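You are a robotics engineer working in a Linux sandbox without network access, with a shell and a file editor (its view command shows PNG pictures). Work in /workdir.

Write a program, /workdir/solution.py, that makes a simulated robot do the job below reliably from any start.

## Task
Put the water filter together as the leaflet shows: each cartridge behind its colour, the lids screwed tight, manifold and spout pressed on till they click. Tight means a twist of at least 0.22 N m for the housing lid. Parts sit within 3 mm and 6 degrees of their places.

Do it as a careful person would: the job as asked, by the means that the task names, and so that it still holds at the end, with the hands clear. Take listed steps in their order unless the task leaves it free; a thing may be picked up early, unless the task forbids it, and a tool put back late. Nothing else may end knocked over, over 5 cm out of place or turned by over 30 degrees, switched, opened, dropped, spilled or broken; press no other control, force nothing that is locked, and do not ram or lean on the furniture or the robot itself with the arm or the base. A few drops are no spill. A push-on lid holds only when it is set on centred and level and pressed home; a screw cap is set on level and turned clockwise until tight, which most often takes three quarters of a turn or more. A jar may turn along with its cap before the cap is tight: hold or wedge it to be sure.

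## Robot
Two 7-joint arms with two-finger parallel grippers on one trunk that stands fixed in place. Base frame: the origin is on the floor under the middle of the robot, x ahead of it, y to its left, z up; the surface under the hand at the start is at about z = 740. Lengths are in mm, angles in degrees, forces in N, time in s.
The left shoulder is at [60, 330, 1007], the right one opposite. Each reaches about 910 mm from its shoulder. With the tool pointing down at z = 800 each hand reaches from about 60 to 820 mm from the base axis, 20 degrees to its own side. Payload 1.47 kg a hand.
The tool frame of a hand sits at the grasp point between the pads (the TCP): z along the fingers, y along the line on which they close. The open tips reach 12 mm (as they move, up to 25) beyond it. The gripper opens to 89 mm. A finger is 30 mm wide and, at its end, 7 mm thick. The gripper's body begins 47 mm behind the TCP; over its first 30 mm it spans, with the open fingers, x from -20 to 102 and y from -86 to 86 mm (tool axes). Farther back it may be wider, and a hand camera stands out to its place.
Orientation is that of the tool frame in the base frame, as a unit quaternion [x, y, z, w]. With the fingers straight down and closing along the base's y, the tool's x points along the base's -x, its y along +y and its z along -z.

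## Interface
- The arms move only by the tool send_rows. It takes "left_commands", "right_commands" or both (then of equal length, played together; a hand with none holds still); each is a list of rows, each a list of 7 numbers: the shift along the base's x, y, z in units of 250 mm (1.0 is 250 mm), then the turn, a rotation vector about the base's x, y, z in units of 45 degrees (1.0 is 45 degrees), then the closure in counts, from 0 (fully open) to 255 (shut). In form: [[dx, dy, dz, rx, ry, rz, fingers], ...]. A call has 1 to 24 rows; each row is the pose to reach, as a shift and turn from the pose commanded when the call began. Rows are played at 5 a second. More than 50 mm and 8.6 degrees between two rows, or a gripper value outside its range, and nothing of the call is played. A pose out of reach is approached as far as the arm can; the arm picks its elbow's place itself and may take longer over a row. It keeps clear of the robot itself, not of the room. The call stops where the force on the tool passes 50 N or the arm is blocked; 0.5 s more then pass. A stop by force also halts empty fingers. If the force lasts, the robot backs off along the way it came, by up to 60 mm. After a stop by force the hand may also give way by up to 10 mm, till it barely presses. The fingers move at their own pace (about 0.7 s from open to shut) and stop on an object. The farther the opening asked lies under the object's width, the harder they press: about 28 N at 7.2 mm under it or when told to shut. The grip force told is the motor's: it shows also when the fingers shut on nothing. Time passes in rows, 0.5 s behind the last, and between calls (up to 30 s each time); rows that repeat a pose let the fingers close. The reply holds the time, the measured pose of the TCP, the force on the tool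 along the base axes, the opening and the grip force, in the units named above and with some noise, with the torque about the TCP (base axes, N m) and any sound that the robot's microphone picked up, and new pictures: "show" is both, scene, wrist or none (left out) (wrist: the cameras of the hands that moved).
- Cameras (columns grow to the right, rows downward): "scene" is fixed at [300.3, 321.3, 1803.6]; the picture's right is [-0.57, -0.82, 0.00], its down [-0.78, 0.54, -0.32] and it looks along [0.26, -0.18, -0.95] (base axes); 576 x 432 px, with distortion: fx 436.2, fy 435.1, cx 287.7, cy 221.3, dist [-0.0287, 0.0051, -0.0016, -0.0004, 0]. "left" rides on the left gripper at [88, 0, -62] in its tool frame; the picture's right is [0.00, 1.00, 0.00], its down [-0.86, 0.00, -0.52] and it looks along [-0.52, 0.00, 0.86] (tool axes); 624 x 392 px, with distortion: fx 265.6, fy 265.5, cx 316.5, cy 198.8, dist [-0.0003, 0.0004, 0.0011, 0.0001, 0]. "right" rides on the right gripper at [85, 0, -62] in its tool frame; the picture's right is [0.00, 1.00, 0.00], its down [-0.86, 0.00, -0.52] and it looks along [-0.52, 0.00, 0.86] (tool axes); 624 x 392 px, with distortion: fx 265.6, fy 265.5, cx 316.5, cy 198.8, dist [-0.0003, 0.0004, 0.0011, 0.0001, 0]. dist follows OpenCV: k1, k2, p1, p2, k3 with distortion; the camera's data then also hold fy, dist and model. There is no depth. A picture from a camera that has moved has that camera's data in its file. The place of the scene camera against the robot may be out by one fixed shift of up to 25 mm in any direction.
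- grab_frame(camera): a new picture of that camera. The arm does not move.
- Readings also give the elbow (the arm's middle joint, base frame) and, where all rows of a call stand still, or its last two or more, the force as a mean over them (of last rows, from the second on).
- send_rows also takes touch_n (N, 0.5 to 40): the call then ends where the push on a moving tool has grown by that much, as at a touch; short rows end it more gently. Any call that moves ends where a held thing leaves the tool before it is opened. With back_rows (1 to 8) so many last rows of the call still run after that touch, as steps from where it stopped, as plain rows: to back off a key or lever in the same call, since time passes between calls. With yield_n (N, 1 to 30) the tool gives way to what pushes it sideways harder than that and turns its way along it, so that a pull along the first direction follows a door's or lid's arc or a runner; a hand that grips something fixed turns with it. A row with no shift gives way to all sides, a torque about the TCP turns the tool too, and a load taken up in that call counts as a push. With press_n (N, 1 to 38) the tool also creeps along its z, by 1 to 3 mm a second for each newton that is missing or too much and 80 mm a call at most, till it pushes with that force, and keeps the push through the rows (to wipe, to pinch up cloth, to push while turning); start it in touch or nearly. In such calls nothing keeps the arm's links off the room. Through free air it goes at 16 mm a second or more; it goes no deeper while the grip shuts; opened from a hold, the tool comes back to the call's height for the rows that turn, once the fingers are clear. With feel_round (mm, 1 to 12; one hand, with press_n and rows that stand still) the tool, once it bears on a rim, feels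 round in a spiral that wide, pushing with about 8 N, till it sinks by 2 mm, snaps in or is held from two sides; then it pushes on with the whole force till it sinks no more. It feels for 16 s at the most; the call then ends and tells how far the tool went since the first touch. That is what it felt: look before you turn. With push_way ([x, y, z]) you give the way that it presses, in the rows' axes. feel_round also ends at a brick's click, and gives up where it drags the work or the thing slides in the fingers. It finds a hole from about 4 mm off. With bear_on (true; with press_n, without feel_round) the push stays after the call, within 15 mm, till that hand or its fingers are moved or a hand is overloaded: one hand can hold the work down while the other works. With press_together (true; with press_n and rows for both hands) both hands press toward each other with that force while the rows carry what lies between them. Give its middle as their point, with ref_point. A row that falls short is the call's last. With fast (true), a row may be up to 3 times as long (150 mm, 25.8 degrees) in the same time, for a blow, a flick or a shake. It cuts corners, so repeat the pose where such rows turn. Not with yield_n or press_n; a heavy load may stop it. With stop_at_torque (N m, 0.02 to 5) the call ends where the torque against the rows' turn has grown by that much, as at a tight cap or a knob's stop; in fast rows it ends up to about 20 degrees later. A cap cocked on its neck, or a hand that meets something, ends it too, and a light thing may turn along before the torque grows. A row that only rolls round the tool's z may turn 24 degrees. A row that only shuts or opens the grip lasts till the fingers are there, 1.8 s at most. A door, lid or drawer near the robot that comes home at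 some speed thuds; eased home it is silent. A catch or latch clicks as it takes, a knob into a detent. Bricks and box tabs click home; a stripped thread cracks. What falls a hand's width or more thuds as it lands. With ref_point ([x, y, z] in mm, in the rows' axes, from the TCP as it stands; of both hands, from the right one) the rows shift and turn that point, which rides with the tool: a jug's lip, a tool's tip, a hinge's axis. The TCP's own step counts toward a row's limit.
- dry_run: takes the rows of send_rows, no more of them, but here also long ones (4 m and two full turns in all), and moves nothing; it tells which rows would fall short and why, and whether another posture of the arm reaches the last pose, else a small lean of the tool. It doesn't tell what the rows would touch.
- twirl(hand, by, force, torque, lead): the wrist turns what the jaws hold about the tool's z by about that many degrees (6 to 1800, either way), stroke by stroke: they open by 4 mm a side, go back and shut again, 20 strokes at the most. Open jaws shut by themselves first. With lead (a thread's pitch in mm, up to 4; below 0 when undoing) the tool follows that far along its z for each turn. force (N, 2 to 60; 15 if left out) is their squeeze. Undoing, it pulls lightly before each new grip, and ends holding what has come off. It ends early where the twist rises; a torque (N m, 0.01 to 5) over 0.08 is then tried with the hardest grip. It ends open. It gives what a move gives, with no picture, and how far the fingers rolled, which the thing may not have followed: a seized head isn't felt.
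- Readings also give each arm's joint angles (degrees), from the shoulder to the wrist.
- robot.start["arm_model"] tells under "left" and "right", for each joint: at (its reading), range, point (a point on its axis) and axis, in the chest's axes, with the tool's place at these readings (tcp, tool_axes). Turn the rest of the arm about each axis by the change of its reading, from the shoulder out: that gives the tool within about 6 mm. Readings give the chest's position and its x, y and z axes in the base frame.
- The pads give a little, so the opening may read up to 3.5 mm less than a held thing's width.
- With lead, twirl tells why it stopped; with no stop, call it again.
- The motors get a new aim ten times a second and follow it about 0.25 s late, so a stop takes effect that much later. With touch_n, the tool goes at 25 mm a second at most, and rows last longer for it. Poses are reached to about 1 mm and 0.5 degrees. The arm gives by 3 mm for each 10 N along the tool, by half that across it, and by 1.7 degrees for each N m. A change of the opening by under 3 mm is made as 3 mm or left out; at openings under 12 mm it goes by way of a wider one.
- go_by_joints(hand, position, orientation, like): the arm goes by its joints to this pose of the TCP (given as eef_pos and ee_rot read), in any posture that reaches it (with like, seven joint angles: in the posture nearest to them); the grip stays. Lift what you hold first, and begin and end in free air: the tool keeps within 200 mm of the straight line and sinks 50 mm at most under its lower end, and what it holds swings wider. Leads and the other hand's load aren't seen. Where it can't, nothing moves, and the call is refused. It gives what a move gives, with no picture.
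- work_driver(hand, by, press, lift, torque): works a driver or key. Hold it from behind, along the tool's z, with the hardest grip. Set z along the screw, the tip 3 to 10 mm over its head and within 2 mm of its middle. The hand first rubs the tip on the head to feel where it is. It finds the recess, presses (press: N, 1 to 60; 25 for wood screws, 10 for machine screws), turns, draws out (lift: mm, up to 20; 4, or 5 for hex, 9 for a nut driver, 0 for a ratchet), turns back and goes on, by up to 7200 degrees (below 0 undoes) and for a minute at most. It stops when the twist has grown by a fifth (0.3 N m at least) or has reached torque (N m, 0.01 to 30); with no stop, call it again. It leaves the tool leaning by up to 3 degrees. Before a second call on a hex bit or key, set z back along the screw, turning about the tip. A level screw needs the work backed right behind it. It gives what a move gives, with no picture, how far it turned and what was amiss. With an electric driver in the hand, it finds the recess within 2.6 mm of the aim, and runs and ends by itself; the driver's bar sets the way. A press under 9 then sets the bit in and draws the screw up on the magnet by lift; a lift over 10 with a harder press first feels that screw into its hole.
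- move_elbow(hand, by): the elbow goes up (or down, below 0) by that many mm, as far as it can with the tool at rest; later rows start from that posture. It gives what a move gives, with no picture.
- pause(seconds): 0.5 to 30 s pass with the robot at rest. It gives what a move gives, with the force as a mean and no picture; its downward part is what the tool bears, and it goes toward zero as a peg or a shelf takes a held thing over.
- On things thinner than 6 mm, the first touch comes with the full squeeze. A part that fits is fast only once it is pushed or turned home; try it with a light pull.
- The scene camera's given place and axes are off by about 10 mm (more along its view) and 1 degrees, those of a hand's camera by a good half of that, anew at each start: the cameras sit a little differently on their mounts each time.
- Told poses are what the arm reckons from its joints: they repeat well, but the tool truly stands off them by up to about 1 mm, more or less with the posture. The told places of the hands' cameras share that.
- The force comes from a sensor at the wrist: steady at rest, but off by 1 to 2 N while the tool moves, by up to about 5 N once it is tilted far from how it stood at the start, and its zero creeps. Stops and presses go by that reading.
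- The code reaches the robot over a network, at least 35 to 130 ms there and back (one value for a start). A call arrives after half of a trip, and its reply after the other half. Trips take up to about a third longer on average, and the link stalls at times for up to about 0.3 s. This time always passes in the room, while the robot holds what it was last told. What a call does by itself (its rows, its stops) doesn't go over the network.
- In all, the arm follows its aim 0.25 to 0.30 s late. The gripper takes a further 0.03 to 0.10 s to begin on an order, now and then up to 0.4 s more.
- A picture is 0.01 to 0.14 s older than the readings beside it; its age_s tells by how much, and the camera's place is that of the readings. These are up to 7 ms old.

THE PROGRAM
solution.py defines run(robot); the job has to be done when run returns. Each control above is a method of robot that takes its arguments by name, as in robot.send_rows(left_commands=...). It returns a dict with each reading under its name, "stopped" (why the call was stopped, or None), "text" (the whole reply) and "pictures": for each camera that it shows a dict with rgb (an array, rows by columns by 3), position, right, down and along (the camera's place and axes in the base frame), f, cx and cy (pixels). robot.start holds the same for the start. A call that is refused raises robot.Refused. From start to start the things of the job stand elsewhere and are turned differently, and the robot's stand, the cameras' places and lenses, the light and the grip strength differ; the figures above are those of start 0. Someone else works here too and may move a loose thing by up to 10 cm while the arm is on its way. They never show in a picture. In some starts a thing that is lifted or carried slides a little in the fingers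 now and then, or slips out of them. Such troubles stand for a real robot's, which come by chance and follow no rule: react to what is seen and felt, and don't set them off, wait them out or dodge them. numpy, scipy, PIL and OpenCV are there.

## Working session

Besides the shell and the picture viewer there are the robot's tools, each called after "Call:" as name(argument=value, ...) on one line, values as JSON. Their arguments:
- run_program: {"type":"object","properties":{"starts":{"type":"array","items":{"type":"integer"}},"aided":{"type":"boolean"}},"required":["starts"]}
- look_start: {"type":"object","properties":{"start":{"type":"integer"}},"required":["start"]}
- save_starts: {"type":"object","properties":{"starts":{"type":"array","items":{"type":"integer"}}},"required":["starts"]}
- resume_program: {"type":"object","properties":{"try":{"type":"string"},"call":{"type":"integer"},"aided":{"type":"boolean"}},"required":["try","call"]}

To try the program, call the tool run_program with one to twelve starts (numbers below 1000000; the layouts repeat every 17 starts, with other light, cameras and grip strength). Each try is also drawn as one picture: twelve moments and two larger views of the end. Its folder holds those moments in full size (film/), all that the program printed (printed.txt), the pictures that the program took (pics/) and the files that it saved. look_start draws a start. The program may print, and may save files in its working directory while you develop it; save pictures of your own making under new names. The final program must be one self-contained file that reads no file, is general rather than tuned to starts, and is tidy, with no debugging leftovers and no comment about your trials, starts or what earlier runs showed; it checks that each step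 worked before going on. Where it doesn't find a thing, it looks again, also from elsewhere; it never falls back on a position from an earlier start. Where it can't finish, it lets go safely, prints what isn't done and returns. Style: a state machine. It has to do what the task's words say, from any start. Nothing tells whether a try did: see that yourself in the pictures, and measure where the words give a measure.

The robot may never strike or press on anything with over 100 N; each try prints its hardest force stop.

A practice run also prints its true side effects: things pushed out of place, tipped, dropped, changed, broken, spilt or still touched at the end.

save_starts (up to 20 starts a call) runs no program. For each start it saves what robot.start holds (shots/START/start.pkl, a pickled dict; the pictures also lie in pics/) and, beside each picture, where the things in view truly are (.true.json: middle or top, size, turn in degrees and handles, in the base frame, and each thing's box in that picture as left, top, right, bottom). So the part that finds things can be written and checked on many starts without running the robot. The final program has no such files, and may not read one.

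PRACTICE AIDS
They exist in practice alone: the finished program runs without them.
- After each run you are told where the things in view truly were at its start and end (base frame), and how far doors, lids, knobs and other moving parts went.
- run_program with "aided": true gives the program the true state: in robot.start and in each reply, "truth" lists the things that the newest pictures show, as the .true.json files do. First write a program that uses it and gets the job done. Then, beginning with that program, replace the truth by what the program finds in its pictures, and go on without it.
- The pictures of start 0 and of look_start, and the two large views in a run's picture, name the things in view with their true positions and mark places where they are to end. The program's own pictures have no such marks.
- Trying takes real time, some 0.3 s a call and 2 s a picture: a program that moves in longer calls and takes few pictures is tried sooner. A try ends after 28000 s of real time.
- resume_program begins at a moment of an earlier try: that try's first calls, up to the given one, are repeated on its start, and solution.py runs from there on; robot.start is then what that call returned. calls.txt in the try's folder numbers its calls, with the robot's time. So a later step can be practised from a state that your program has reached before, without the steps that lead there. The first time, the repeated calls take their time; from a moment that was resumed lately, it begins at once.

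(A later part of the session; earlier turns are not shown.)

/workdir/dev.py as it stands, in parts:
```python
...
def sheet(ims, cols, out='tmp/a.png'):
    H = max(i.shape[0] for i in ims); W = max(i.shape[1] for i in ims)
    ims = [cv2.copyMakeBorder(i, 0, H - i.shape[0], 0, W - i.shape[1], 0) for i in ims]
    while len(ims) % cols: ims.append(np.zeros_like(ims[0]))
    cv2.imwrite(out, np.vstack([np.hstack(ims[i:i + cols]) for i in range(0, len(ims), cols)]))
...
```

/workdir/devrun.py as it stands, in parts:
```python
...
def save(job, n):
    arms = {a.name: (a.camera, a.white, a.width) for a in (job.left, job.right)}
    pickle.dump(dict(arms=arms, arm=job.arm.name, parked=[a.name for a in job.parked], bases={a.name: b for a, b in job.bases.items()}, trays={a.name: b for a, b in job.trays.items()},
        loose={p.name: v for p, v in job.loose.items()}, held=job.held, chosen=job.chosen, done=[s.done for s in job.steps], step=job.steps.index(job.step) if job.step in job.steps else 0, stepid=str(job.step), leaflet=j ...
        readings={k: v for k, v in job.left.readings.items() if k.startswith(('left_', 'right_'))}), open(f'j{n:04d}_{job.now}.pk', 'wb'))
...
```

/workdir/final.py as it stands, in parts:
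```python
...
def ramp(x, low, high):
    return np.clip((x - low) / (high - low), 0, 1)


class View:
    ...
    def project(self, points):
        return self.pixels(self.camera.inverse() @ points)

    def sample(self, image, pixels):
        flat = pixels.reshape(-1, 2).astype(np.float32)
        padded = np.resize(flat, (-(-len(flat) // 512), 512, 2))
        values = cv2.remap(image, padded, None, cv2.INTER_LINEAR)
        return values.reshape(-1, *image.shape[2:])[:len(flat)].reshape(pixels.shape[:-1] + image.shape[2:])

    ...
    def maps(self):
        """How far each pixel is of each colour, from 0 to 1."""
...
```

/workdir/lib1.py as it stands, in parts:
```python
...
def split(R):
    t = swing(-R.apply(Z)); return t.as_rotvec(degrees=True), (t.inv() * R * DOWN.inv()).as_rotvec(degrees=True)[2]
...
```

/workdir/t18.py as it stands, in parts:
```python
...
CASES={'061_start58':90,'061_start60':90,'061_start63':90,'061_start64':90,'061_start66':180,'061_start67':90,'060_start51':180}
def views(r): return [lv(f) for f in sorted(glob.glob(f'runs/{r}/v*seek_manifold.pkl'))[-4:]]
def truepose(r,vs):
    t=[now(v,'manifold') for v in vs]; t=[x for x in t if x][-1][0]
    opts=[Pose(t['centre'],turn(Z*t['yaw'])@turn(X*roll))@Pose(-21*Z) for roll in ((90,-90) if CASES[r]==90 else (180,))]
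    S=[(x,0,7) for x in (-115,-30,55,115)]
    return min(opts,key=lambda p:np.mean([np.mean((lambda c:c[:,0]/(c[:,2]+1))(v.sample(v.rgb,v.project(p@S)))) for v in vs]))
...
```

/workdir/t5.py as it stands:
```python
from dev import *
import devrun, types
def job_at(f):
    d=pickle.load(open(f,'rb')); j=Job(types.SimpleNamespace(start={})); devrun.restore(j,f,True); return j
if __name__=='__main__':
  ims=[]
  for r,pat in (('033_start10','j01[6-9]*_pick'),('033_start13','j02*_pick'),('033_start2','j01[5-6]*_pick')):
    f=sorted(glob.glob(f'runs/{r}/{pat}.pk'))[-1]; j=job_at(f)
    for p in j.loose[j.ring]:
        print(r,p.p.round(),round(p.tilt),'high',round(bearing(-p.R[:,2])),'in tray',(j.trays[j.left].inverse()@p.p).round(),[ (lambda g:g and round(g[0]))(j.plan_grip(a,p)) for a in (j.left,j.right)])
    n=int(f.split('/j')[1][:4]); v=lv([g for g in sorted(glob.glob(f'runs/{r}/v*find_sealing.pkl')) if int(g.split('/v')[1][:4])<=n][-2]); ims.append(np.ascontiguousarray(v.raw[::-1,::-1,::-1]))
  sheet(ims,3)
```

View /workdir/runs/062_start111/film.png

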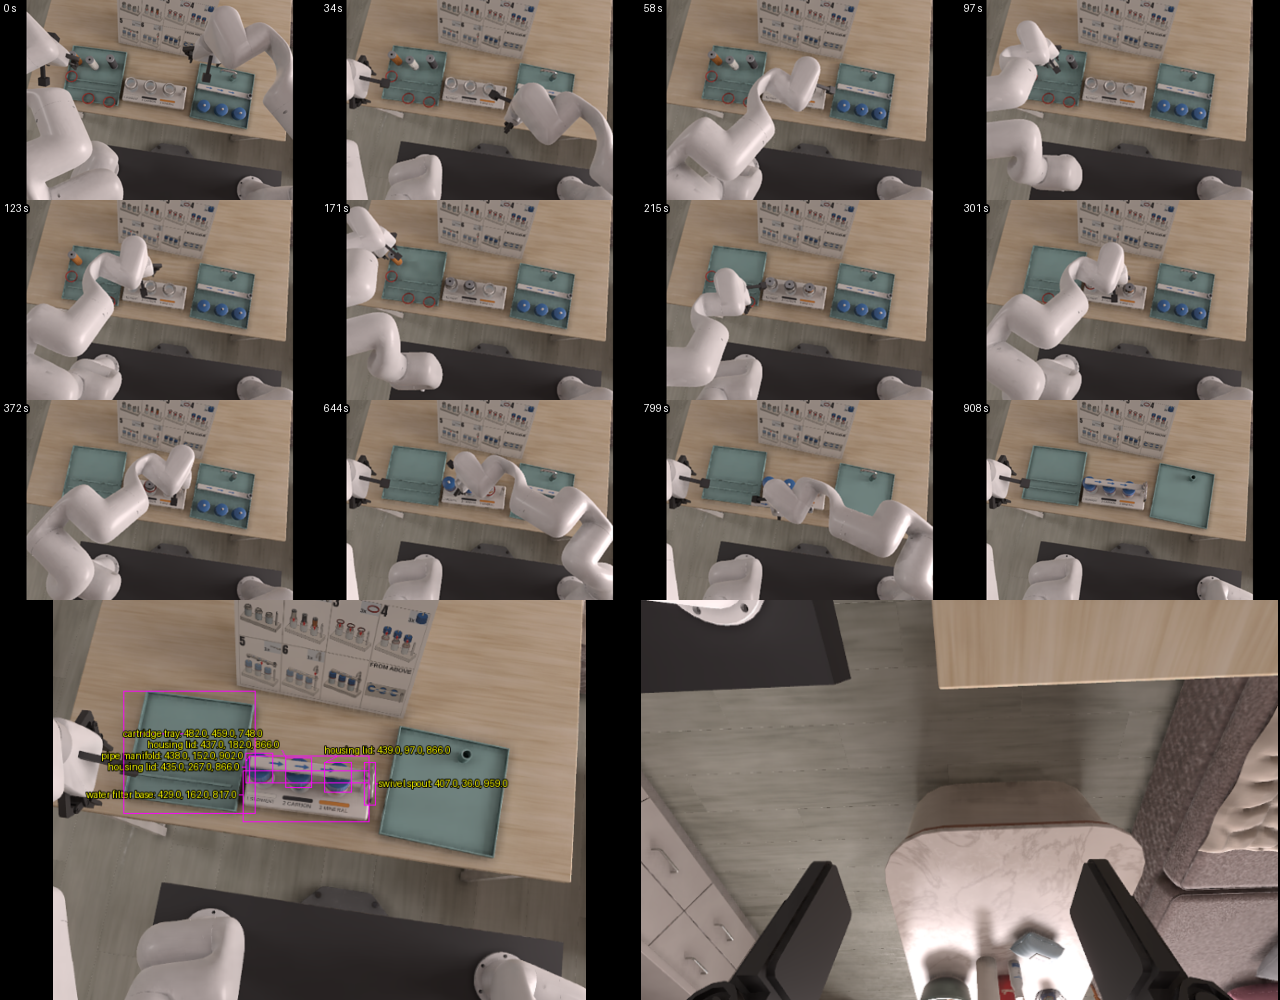

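```bash
cd /workdir && ls runs/062_start111/pics | head -5; sed -n 1,12p runs/062_start111/calls.txt; grep -c twirl runs/062_start1*/calls.txt; cat > t19.py <<'E'
import glob,sys,numpy as np
from PIL import Image, ImageDraw
r=sys.argv[1]
ds=sorted(glob.glob(f'runs/{r}_start*'))
W=Image.new('RGB',(4*400,3*300))
for k,d in enumerate(ds):
    im=Image.open(sorted(glob.glob(d+'/film/*.png'))[-1]).convert('RGB'); im=im.resize((400,300)); ImageDraw.Draw(im).text((4,4),d[5:],fill='yellow'); W.paste(im,(k%4*400,k//4*300))
W.save('tmp/ends.png')
E
python t19.py 062
```

```text
000_left.json
000_left.png
000_right.json
000_right.png
000_scene.json
1 5.0 s send_rows
2 8.6 s send_rows
3 10.1 s send_rows
4 10.9 s send_rows
5 12.2 s send_rows
6 13.1 s send_rows
7 14.6 s send_rows
8 15.4 s send_rows
9 16.6 s send_rows
10 17.4 s send_rows
11 20.7 s send_rows
12 21.5 s send_rows
runs/062_start100/calls.txt:3
runs/062_start101/calls.txt:3
runs/062_start102/calls.txt:4
runs/062_start103/calls.txt:3
runs/062_start104/calls.txt:3
runs/062_start105/calls.txt:4
runs/062_start106/calls.txt:3
runs/062_start107/calls.txt:4
runs/062_start108/calls.txt:3
runs/062_start109/calls.txt:3
runs/062_start110/calls.txt:3
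runs/062_start111/calls.txt:3
```

View /workdir/tmp/ends.png

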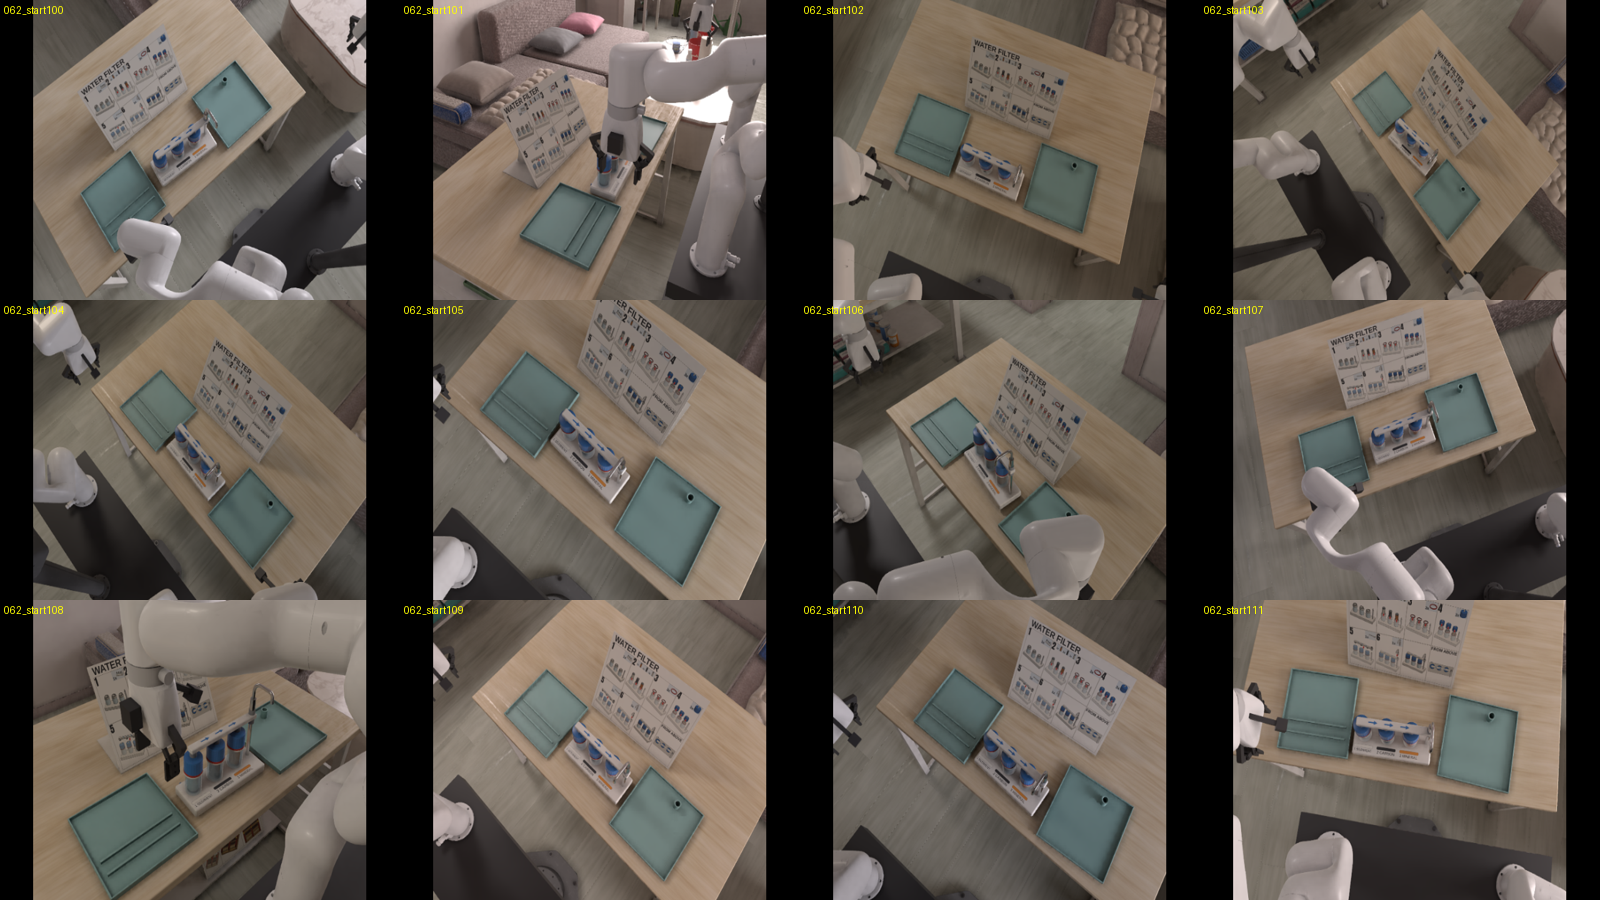

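```bash
cd /workdir && ls runs/062_start111/pics | tail -3; cat runs/062_start111/pics/$(ls runs/062_start111/pics | grep json | tail -1) | head -c 600; echo; cat > t20.py <<'E'
import glob,sys,numpy as np,re
from PIL import Image, ImageDraw
ds=sys.argv[1:]
W=Image.new('RGB',(3*520,len(ds)*327))
for k,d in enumerate(ds):
    fs=sorted(glob.glob(f'runs/{d}/pics/*.png'))
    calls=[l.split() for l in open(f'runs/{d}/calls.txt')]
    print(d,len(fs),[c[0] for c in calls if 'twirl' in c], [f.split('/')[-1] for f in fs[-3:]])
E
python t20.py 062_start100 062_start104 062_start107 062_start111
```

```text
497_right.png
499_right.json
499_right.png
{"position": [355.3, -14.9, 1124.4], "right": [-0.0265, 0.9997, 0.0014], "down": [0.8533, 0.022, 0.521], "along": [0.5208, 0.015, -0.8535], "f": 265.6, "cx": 316.5, "cy": 198.8, "fy": 265.5, "dist": [-0.0003, 0.0004, 0.0011, 0.0001, 0], "model": "radial", "age_s": 0.1}
062_start100 107 ['385', '417', '453'] ['573_right.png', '592_right.png', '594_right.png']
062_start104 87 ['299', '329', '363'] ['488_right.png', '508_right.png', '510_right.png']
062_start107 88 ['286', '301', '334', '368'] ['485_right.png', '507_right.png', '509_right.png']
062_start111 85 ['290', '323', '357'] ['477_right.png', '497_right.png', '499_right.png']
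```

```bash
cd /workdir && cat > t20.py <<'E'
import glob,sys,numpy as np,re
from PIL import Image, ImageDraw
ds=sys.argv[1:]
W=Image.new('RGB',(3*520,len(ds)*327))
for k,d in enumerate(ds):
    fs=sorted(glob.glob(f'runs/{d}/pics/*_left.png'))
    for j,f in enumerate((fs[-11],fs[-6],fs[-1])):
        im=Image.open(f).convert('RGB').resize((520,327)); ImageDraw.Draw(im).text((4,4),d+' '+f.split('/')[-1],fill='yellow'); W.paste(im,(j*520,k*327))
W.save('tmp/a.png')
E
python t20.py 062_start100 062_start104 062_start107 062_start111
```

```text
(no output)
```

View /workdir/tmp/a.png

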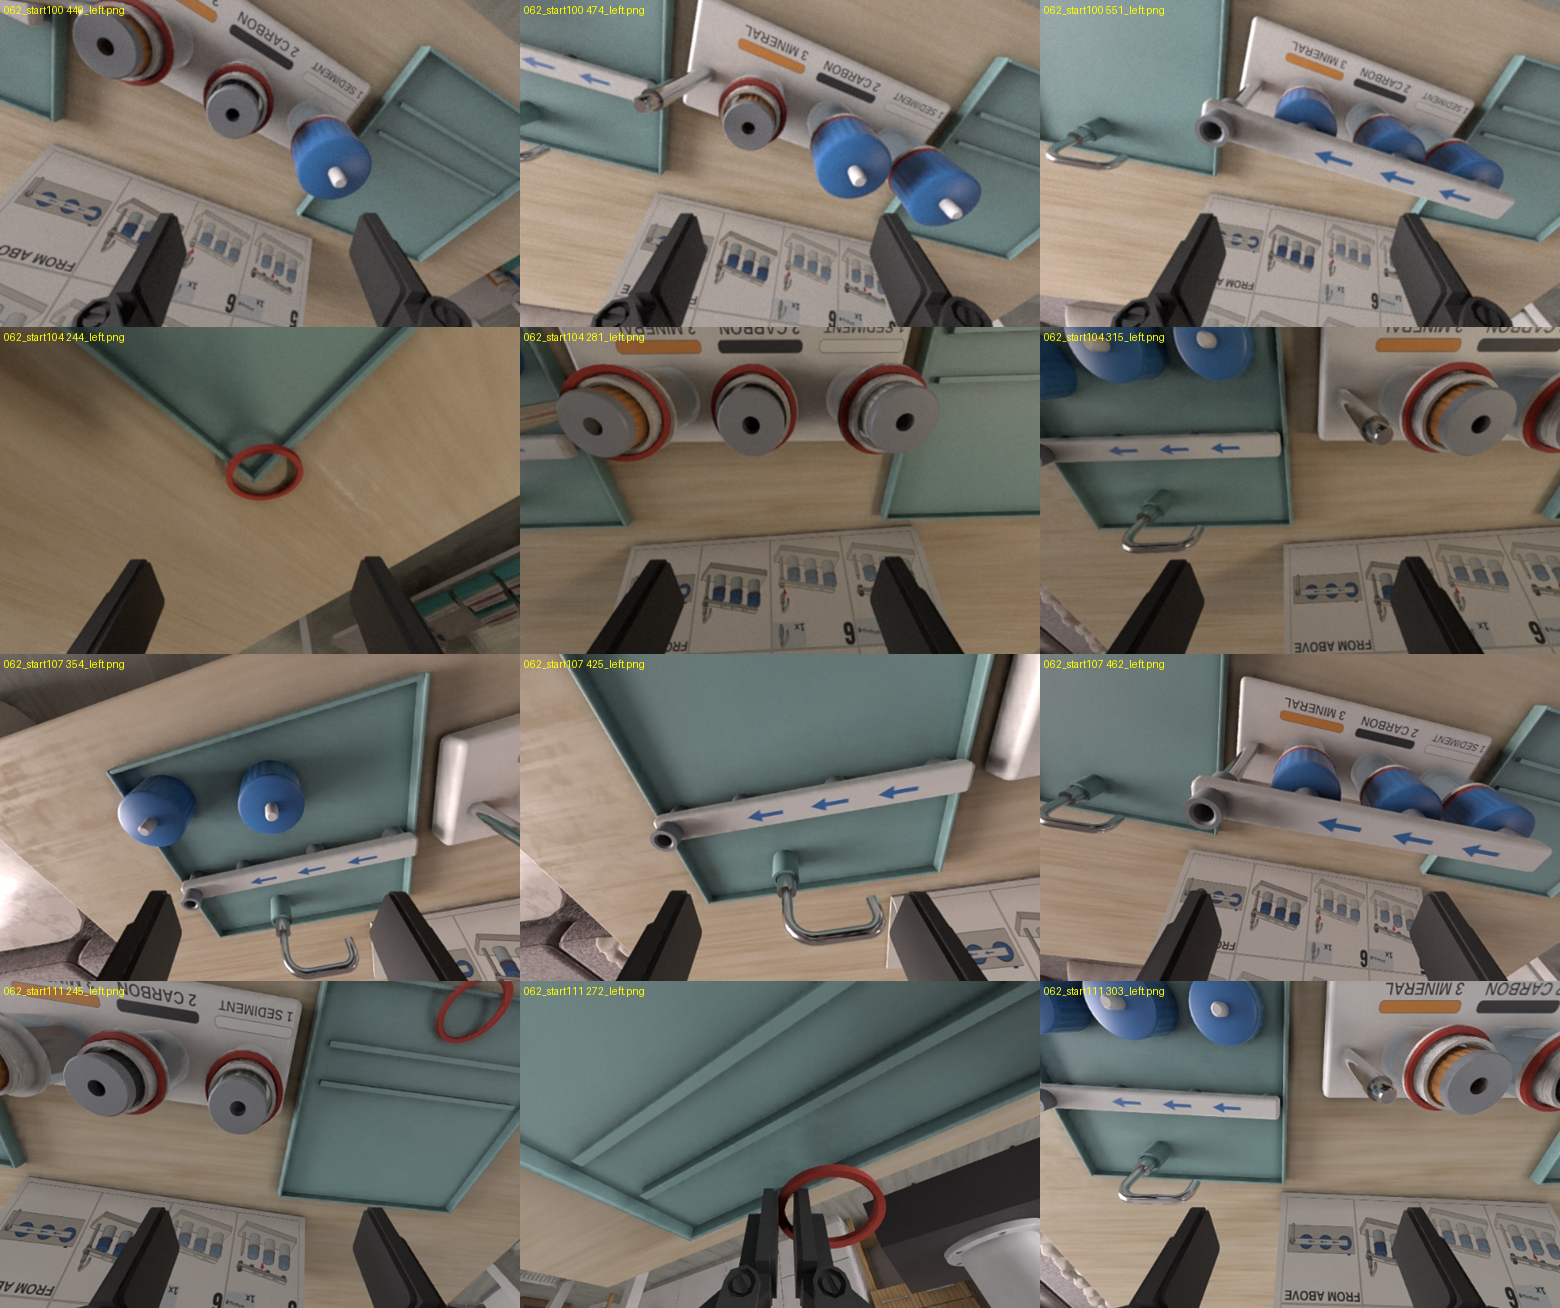

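```bash
cd /workdir && cat dev.py | head -70; cat > t21.py <<'E'
from t18 import *
from PIL import Image, ImageDraw
W=Image.new('RGB',(4*416,4*261))
fs=sorted(glob.glob('runs/062_start107/pics/*_left.png')); f=[x for x in fs if int(x.split('/')[-1][:3])>300][0]
W.paste(Image.open(f).convert('RGB').resize((416,261)),(3*416,3*261))
k=0
for r in CASES:
    vs=views(r); p=truepose(r,vs)
    vs.sort(key=lambda v:-v.sample(v.clear,v.project(p@[(x,0,21) for x in range(-128,129,16)])).mean())
    for v in vs[:2]:
        c=v.project(p@[(0,0,21)])[0]; im=Image.fromarray(np.clip(v.rgb,0,255).astype('uint8')).crop((int(c[0]-180),int(c[1]-113),int(c[0]+180),int(c[1]+113))).resize((416,261))
        ImageDraw.Draw(im).text((4,4),r,fill='yellow'); W.paste(im,(k%4*416,k//4*261)); k+=1
W.save('tmp/a.png')
E
python t21.py
```

```text
import pickle, glob, os, time
from src.f_job import *
DATA = {8: 'runs/019_start8', **{s: f'runs/020_start{s}' for s in (1, 3, 6, 9, 11, 12, 14)}}
def load(f, arm):
    d = pickle.load(open(f, 'rb'))
    arm.readings.update({arm.name + '_eef_pos': d['tcp'], arm.name + '_ee_rot': d['quat'], arm.name + '_opening': d.get('opening', 88.7)})
    v = View(d, arm); v.truth = d.get('truth'); v.raw = d['rgb']; v.name = f; return v
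def true(v, name): return [t for t in v.truth if name in t['name']]
def draw(v, pts, sc=3, pad=15, box=None, col=(0, 255, 255), cam=False):
    uv = v.pixels(pts[:, :3]) if cam else v.project(pts[:, :3])
    lo = np.clip(uv.min(0) - pad, 0, [600, 370]).astype(int); hi = np.clip(uv.max(0) + pad, lo + 10, [624, 392]).astype(int)
    if box: lo, hi = np.array(box[:2]), np.array(box[2:])
    im = cv2.resize(np.clip(v.raw[lo[1]:hi[1], lo[0]:hi[0], ::-1] * 1.3, 0, 255).astype(np.uint8), None, fx=sc, fy=sc, interpolation=cv2.INTER_CUBIC)
    for u in uv: cv2.circle(im, tuple(int(k) for k in ((u - lo + .5) * sc - .5)), 1, col, -1)
    return np.ascontiguousarray(im[::-1, ::-1])
def sheet(ims, cols, out='tmp/a.png'):
    H = max(i.shape[0] for i in ims); W = max(i.shape[1] for i in ims)
    ims = [cv2.copyMakeBorder(i, 0, H - i.shape[0], 0, W - i.shape[1], 0) for i in ims]
    while len(ims) % cols: ims.append(np.zeros_like(ims[0]))
    cv2.imwrite(out, np.vstack([np.hstack(ims[i:i + cols]) for i in range(0, len(ims), cols)]))
def shown(pose, outline, v):
    return pose @ outline(pose.inverse() @ v.camera.p)[:, :3]
def rect(v, O, A, B, ar, br, sc=4, grid=10):
    a = np.arange(ar[0], ar[1], 1 / sc); b = np.arange(br[1], br[0], -1 / sc)
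    P = np.array(O, float) + a[None, :, None] * np.array(A, float) + b[:, None, None] * np.array(B, float)
    uv = v.project(P).astype(np.float32)
    im = np.ascontiguousarray(np.clip(cv2.remap(v.raw, uv, None, cv2.INTER_CUBIC)[:, :, ::-1] * 1.3, 0, 255).astype(np.uint8))
    for t in range(int(np.ceil(ar[0] / grid) * grid), ar[1], grid):
        x = int((t - ar[0]) * sc); cv2.putText(im, str(t), (x - 10, 10), 0, 0.35, (0, 255, 255), 1)
        for w in range(int(np.ceil(br[0] / grid) * grid), br[1], grid):
            y = int((br[1] - w) * sc); cv2.drawMarker(im, (x, y), (0, 0, 255), cv2.MARKER_CROSS, 3, 1); cv2.putText(im, str(w), (0, y + 4), 0, 0.35, (0, 255, 255), 1)
    return im
def setup(s, h):
    cal = pickle.load(open('tmp/cal.pk', 'rb')); arm = Arm(None, h, {}); arm.camera, base = cal[s, h][:2]
    if len(cal[s, h]) > 2: arm.white = cal[s, h][2]
    return arm, base, lambda n: load(f'{DATA[s]}/{h[0]}_{n}.pkl', arm)
def tpose(t, z): return Pose([*t['centre'][:2], z], turn(Z * t['yaw']))
_T = {}
def true(v, name):
    d = os.path.dirname(v.name)
    if d not in _T: _T[d] = pickle.load(open(d + '/r_sp1.pkl', 'rb'))['truth'] if os.path.exists(d + '/r_sp1.pkl') else None
    return [t for t in _T[d] or v.truth if name in t['name']]
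def dims(model, g0, gs, pose, spread, views, signal):
    g0 = np.array(g0, float); gs = np.array(gs, float); g = g0.copy(); sp = np.array(spread, float)
    for reach in (4, 2, 1.5):
        obs = []
        for v in views:
            pl = v.camera.inverse() @ pose; eye = pl.inverse().p; o = model(g, eye)
            p, at, ac, _ = find_edges(v, pl, o, reach, signal); obs.append((eye, [np.flatnonzero((o[:, :3] == q).all(1))[0] for q in p], at, ac))
        r = lambda y: np.concatenate([((v.project(pose.nudged(y[:6] * sp) @ model(g0 + y[6:] * gs, e)[i, :3]) - at) * ac).sum(1) for v, (e, i, at, ac) in zip(views, obs)] + [y * .2])
        sol = least_squares(r, np.zeros(6 + len(g0)), loss='cauchy', f_scale=.4); pose = pose.nudged(sol.x[:6] * sp); g = g0 + sol.x[6:] * gs
    return g, pose, np.mean(abs(sol.fun) < .7)
np.set_printoptions(suppress=True, linewidth=200)
def lv(f):
    d = pickle.load(open(f, 'rb')); arm = Arm(None, d['arm'], {}); arm.camera, arm.white = d['camera'], d['white']
    v = load(f, arm); v.held, v.base, v.x, v.part = d['held'], d['base'], d['x'], d['part']; return v
def now(v, name): return [t for t in v.truth if name in t['name']]
```

View /workdir/tmp/a.png

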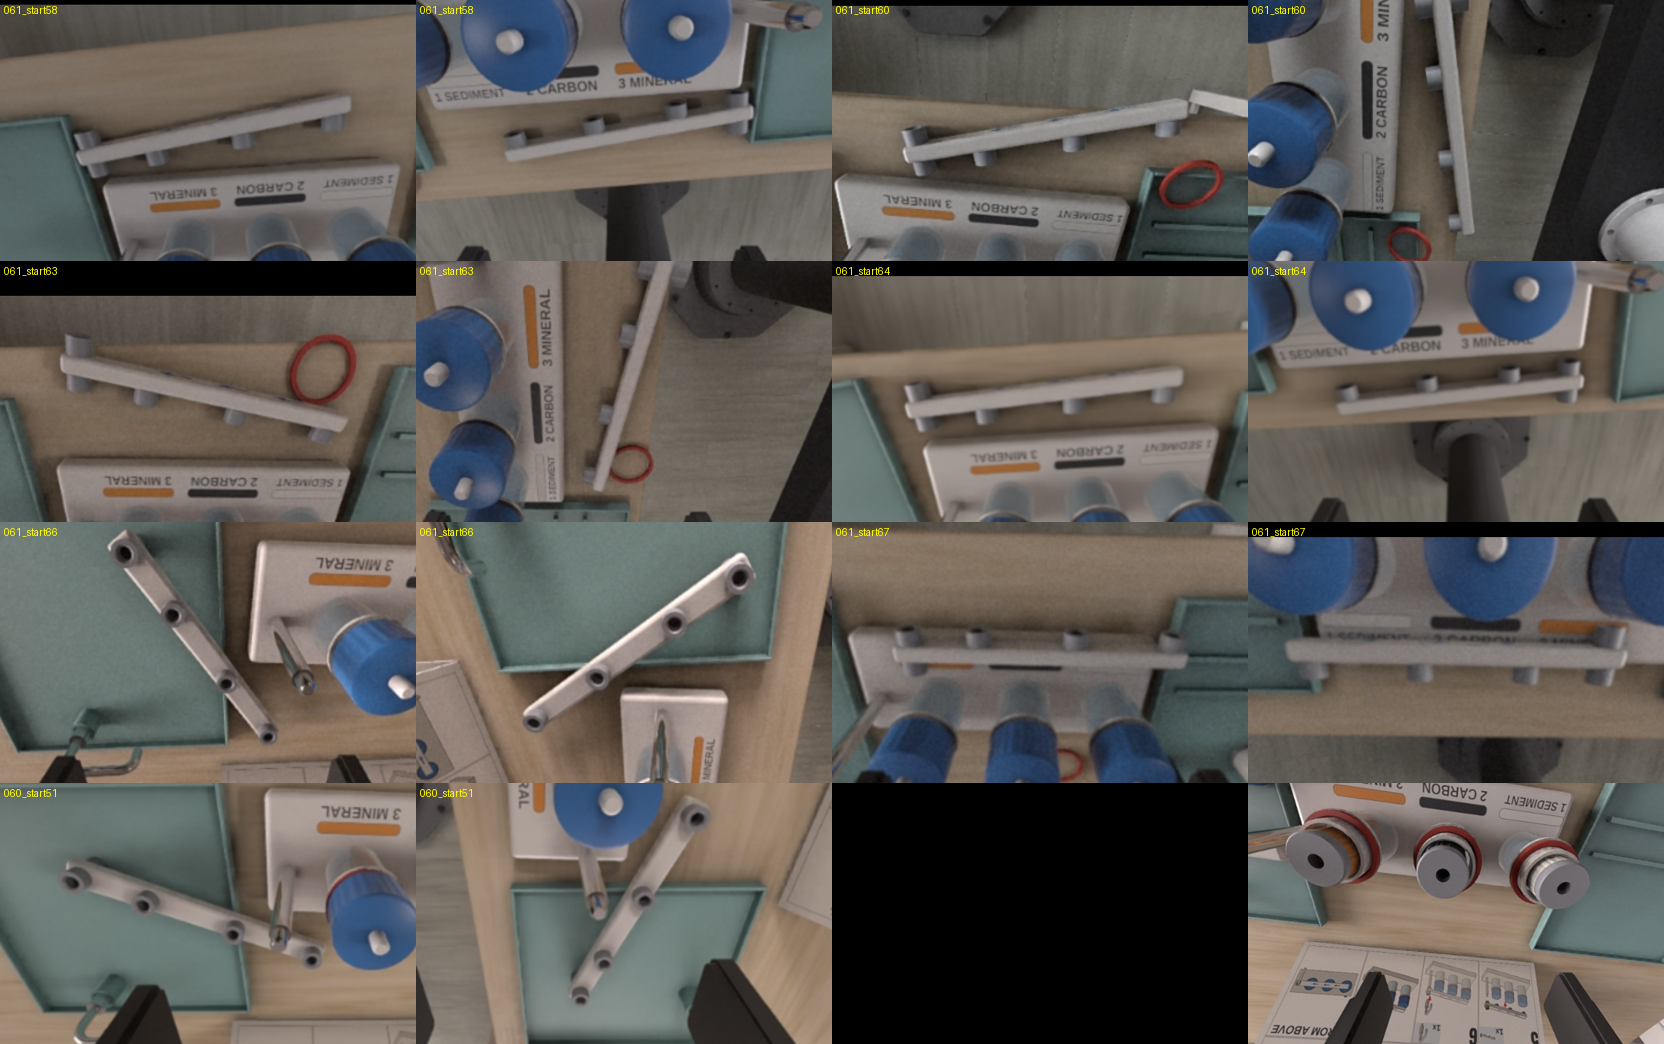

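```bash
cd /workdir && cat ed.py; cat t16.py; cat > t22.py <<'E'
from t18 import *
ims=[]
for r in ('061_start58','061_start63','061_start66','061_start67','060_start51','061_start64'):
    vs=views(r); p=truepose(r,vs)
    vs.sort(key=lambda v:-v.sample(v.clear,v.project(p@[(x,0,21) for x in range(-128,129,16)])).mean())
    v=vs[0]
    rgb = cv2.GaussianBlur(v.rgb, (0, 0), 0.5) / v.arm.white + 0.02
    light = rgb[..., 1]; r_, b = np.log(rgb[..., 0] / light), np.log(rgb[..., 2] / light); grey=np.log(light)
    tint = np.hypot(r_ + 0.02, b - 0.03)
    m1=ramp(-tint,-.16,-.1)*ramp(cv2.dilate(grey,np.ones((19,19)))-grey,.1,.25)
    m2=ramp(-np.hypot(r_ + 0.04, b - 0.06),-.14,-.08)*ramp(cv2.dilate(grey,np.ones((19,19)))-grey,.1,.25)
    c=v.project(p@[(0,0,21)])[0].astype(int); 
    crop=lambda im: cv2.getRectSubPix(im.astype(np.float32),(380,200),tuple(map(float,c)))
    g=lambda m: np.dstack([crop(m*255)]*3)
    ims+=[np.clip(x,0,255).astype(np.uint8) for x in (crop(v.rgb[...,::-1]*1.2),g(v.maps['white']),g(m1),g(m2))]
sheet(ims,4)
E
python t22.py
```

```text
def sub(f, a, b):
    f = [g for g in __import__('glob').glob('/workdir/src/%s_*.py' % f)][0] if len(f) == 1 else f
    t = open(f).read(); assert t.count(a) == 1, (f, a, t.count(a)); open(f, 'w').write(t.replace(a, b))
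def cut(f, a, z, b):
    f = [g for g in __import__('glob').glob('/workdir/src/%s_*.py' % f)][0] if len(f) == 1 else f
    t = open(f).read(); assert t.count(a) == 1, (f, a, t.count(a)); i = t.index(a); j = t.index(z, i + 1) if z else len(t); open(f, 'w').write(t[:i] + b + t[j:])
# fallen-part regression: job.note on saved groups of four views
from dev import *
import t5, t9, sys
from multiprocessing import Pool
def groups(pats, names):
    for d in sorted(sum((glob.glob(f'runs/{p}') for p in pats), [])):
        js=sorted(glob.glob(d+'/j*.pk')); num=lambda f:int(os.path.basename(f)[1:5]); seen=collections.Counter()
        for j in js:
            st=j.split('_')[-1][:-3]
            if st not in ('seek','sweep','find'): continue
            nxt=min([num(g) for g in js if num(g)>num(j)],default=9999)
            fs=[f for f in sorted(glob.glob(d+f'/v*_{st}_*')) if num(j)<num(f)<=nxt]
            fs=fs[:4] if st=='sweep' else fs[-4:]
            if len(fs)<4 or fs[0].split('_')[-1][:-4] not in names: continue
            name=fs[0].split('_')[-1][:-4]; key=t9.P[name][1]
            T={tuple(t['centre']):t for f in fs for t in pickle.load(open(f,'rb'))['truth'] or [] if key in t['name'] and t['tilt']>5 and t['centre'][2]>700}
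            k=(st,tuple(sorted(tuple(np.round(np.array(c)/8)) for c in T)))
            seen[k]+=1
            if T and seen[k]==1: yield j,st,fs,name,T
def one(a):
    j,st,fs,name,T=a; vs=[lv(f) for f in fs]; job=t5.job_at(j); job.arm=getattr(job,vs[0].arm.name)
    part={'spout':job.spout,'lid':job.lid,'sealing':job.ring,'manifold':job.manifold,'white':job.cartridges[0],'black':job.cartridges[1],'orange':job.cartridges[2]}[name]
    job.loose[part]=[]; mid=np.mean([v.tool.p for v in vs],0); t0=time.time()
    F=job.note(part,vs,*{'seek':(mid,250),'find':(mid,140),'sweep':([600,300*job.arm.side],420)}[st],fallen=True)
    c0={'lid':[0,0,26.5],'spout':[33,0,49.3],'manifold':[0,0,21]}.get(name,part.centre)
    return f"{j[5:]} {name} {[(c,t['tilt'],round(norm((c-mid)[:2]))) for c,t in T.items()]} {time.time()-t0:.0f}s {[(min(round(norm(p@c0-c)) for c in T),round(p.tilt)) for p in F]}"
if __name__=='__main__':
    with Pool(2) as P:
        for r in P.imap(one,list(groups(sys.argv[1].split(','),sys.argv[2:]))): print(r,flush=True)
```

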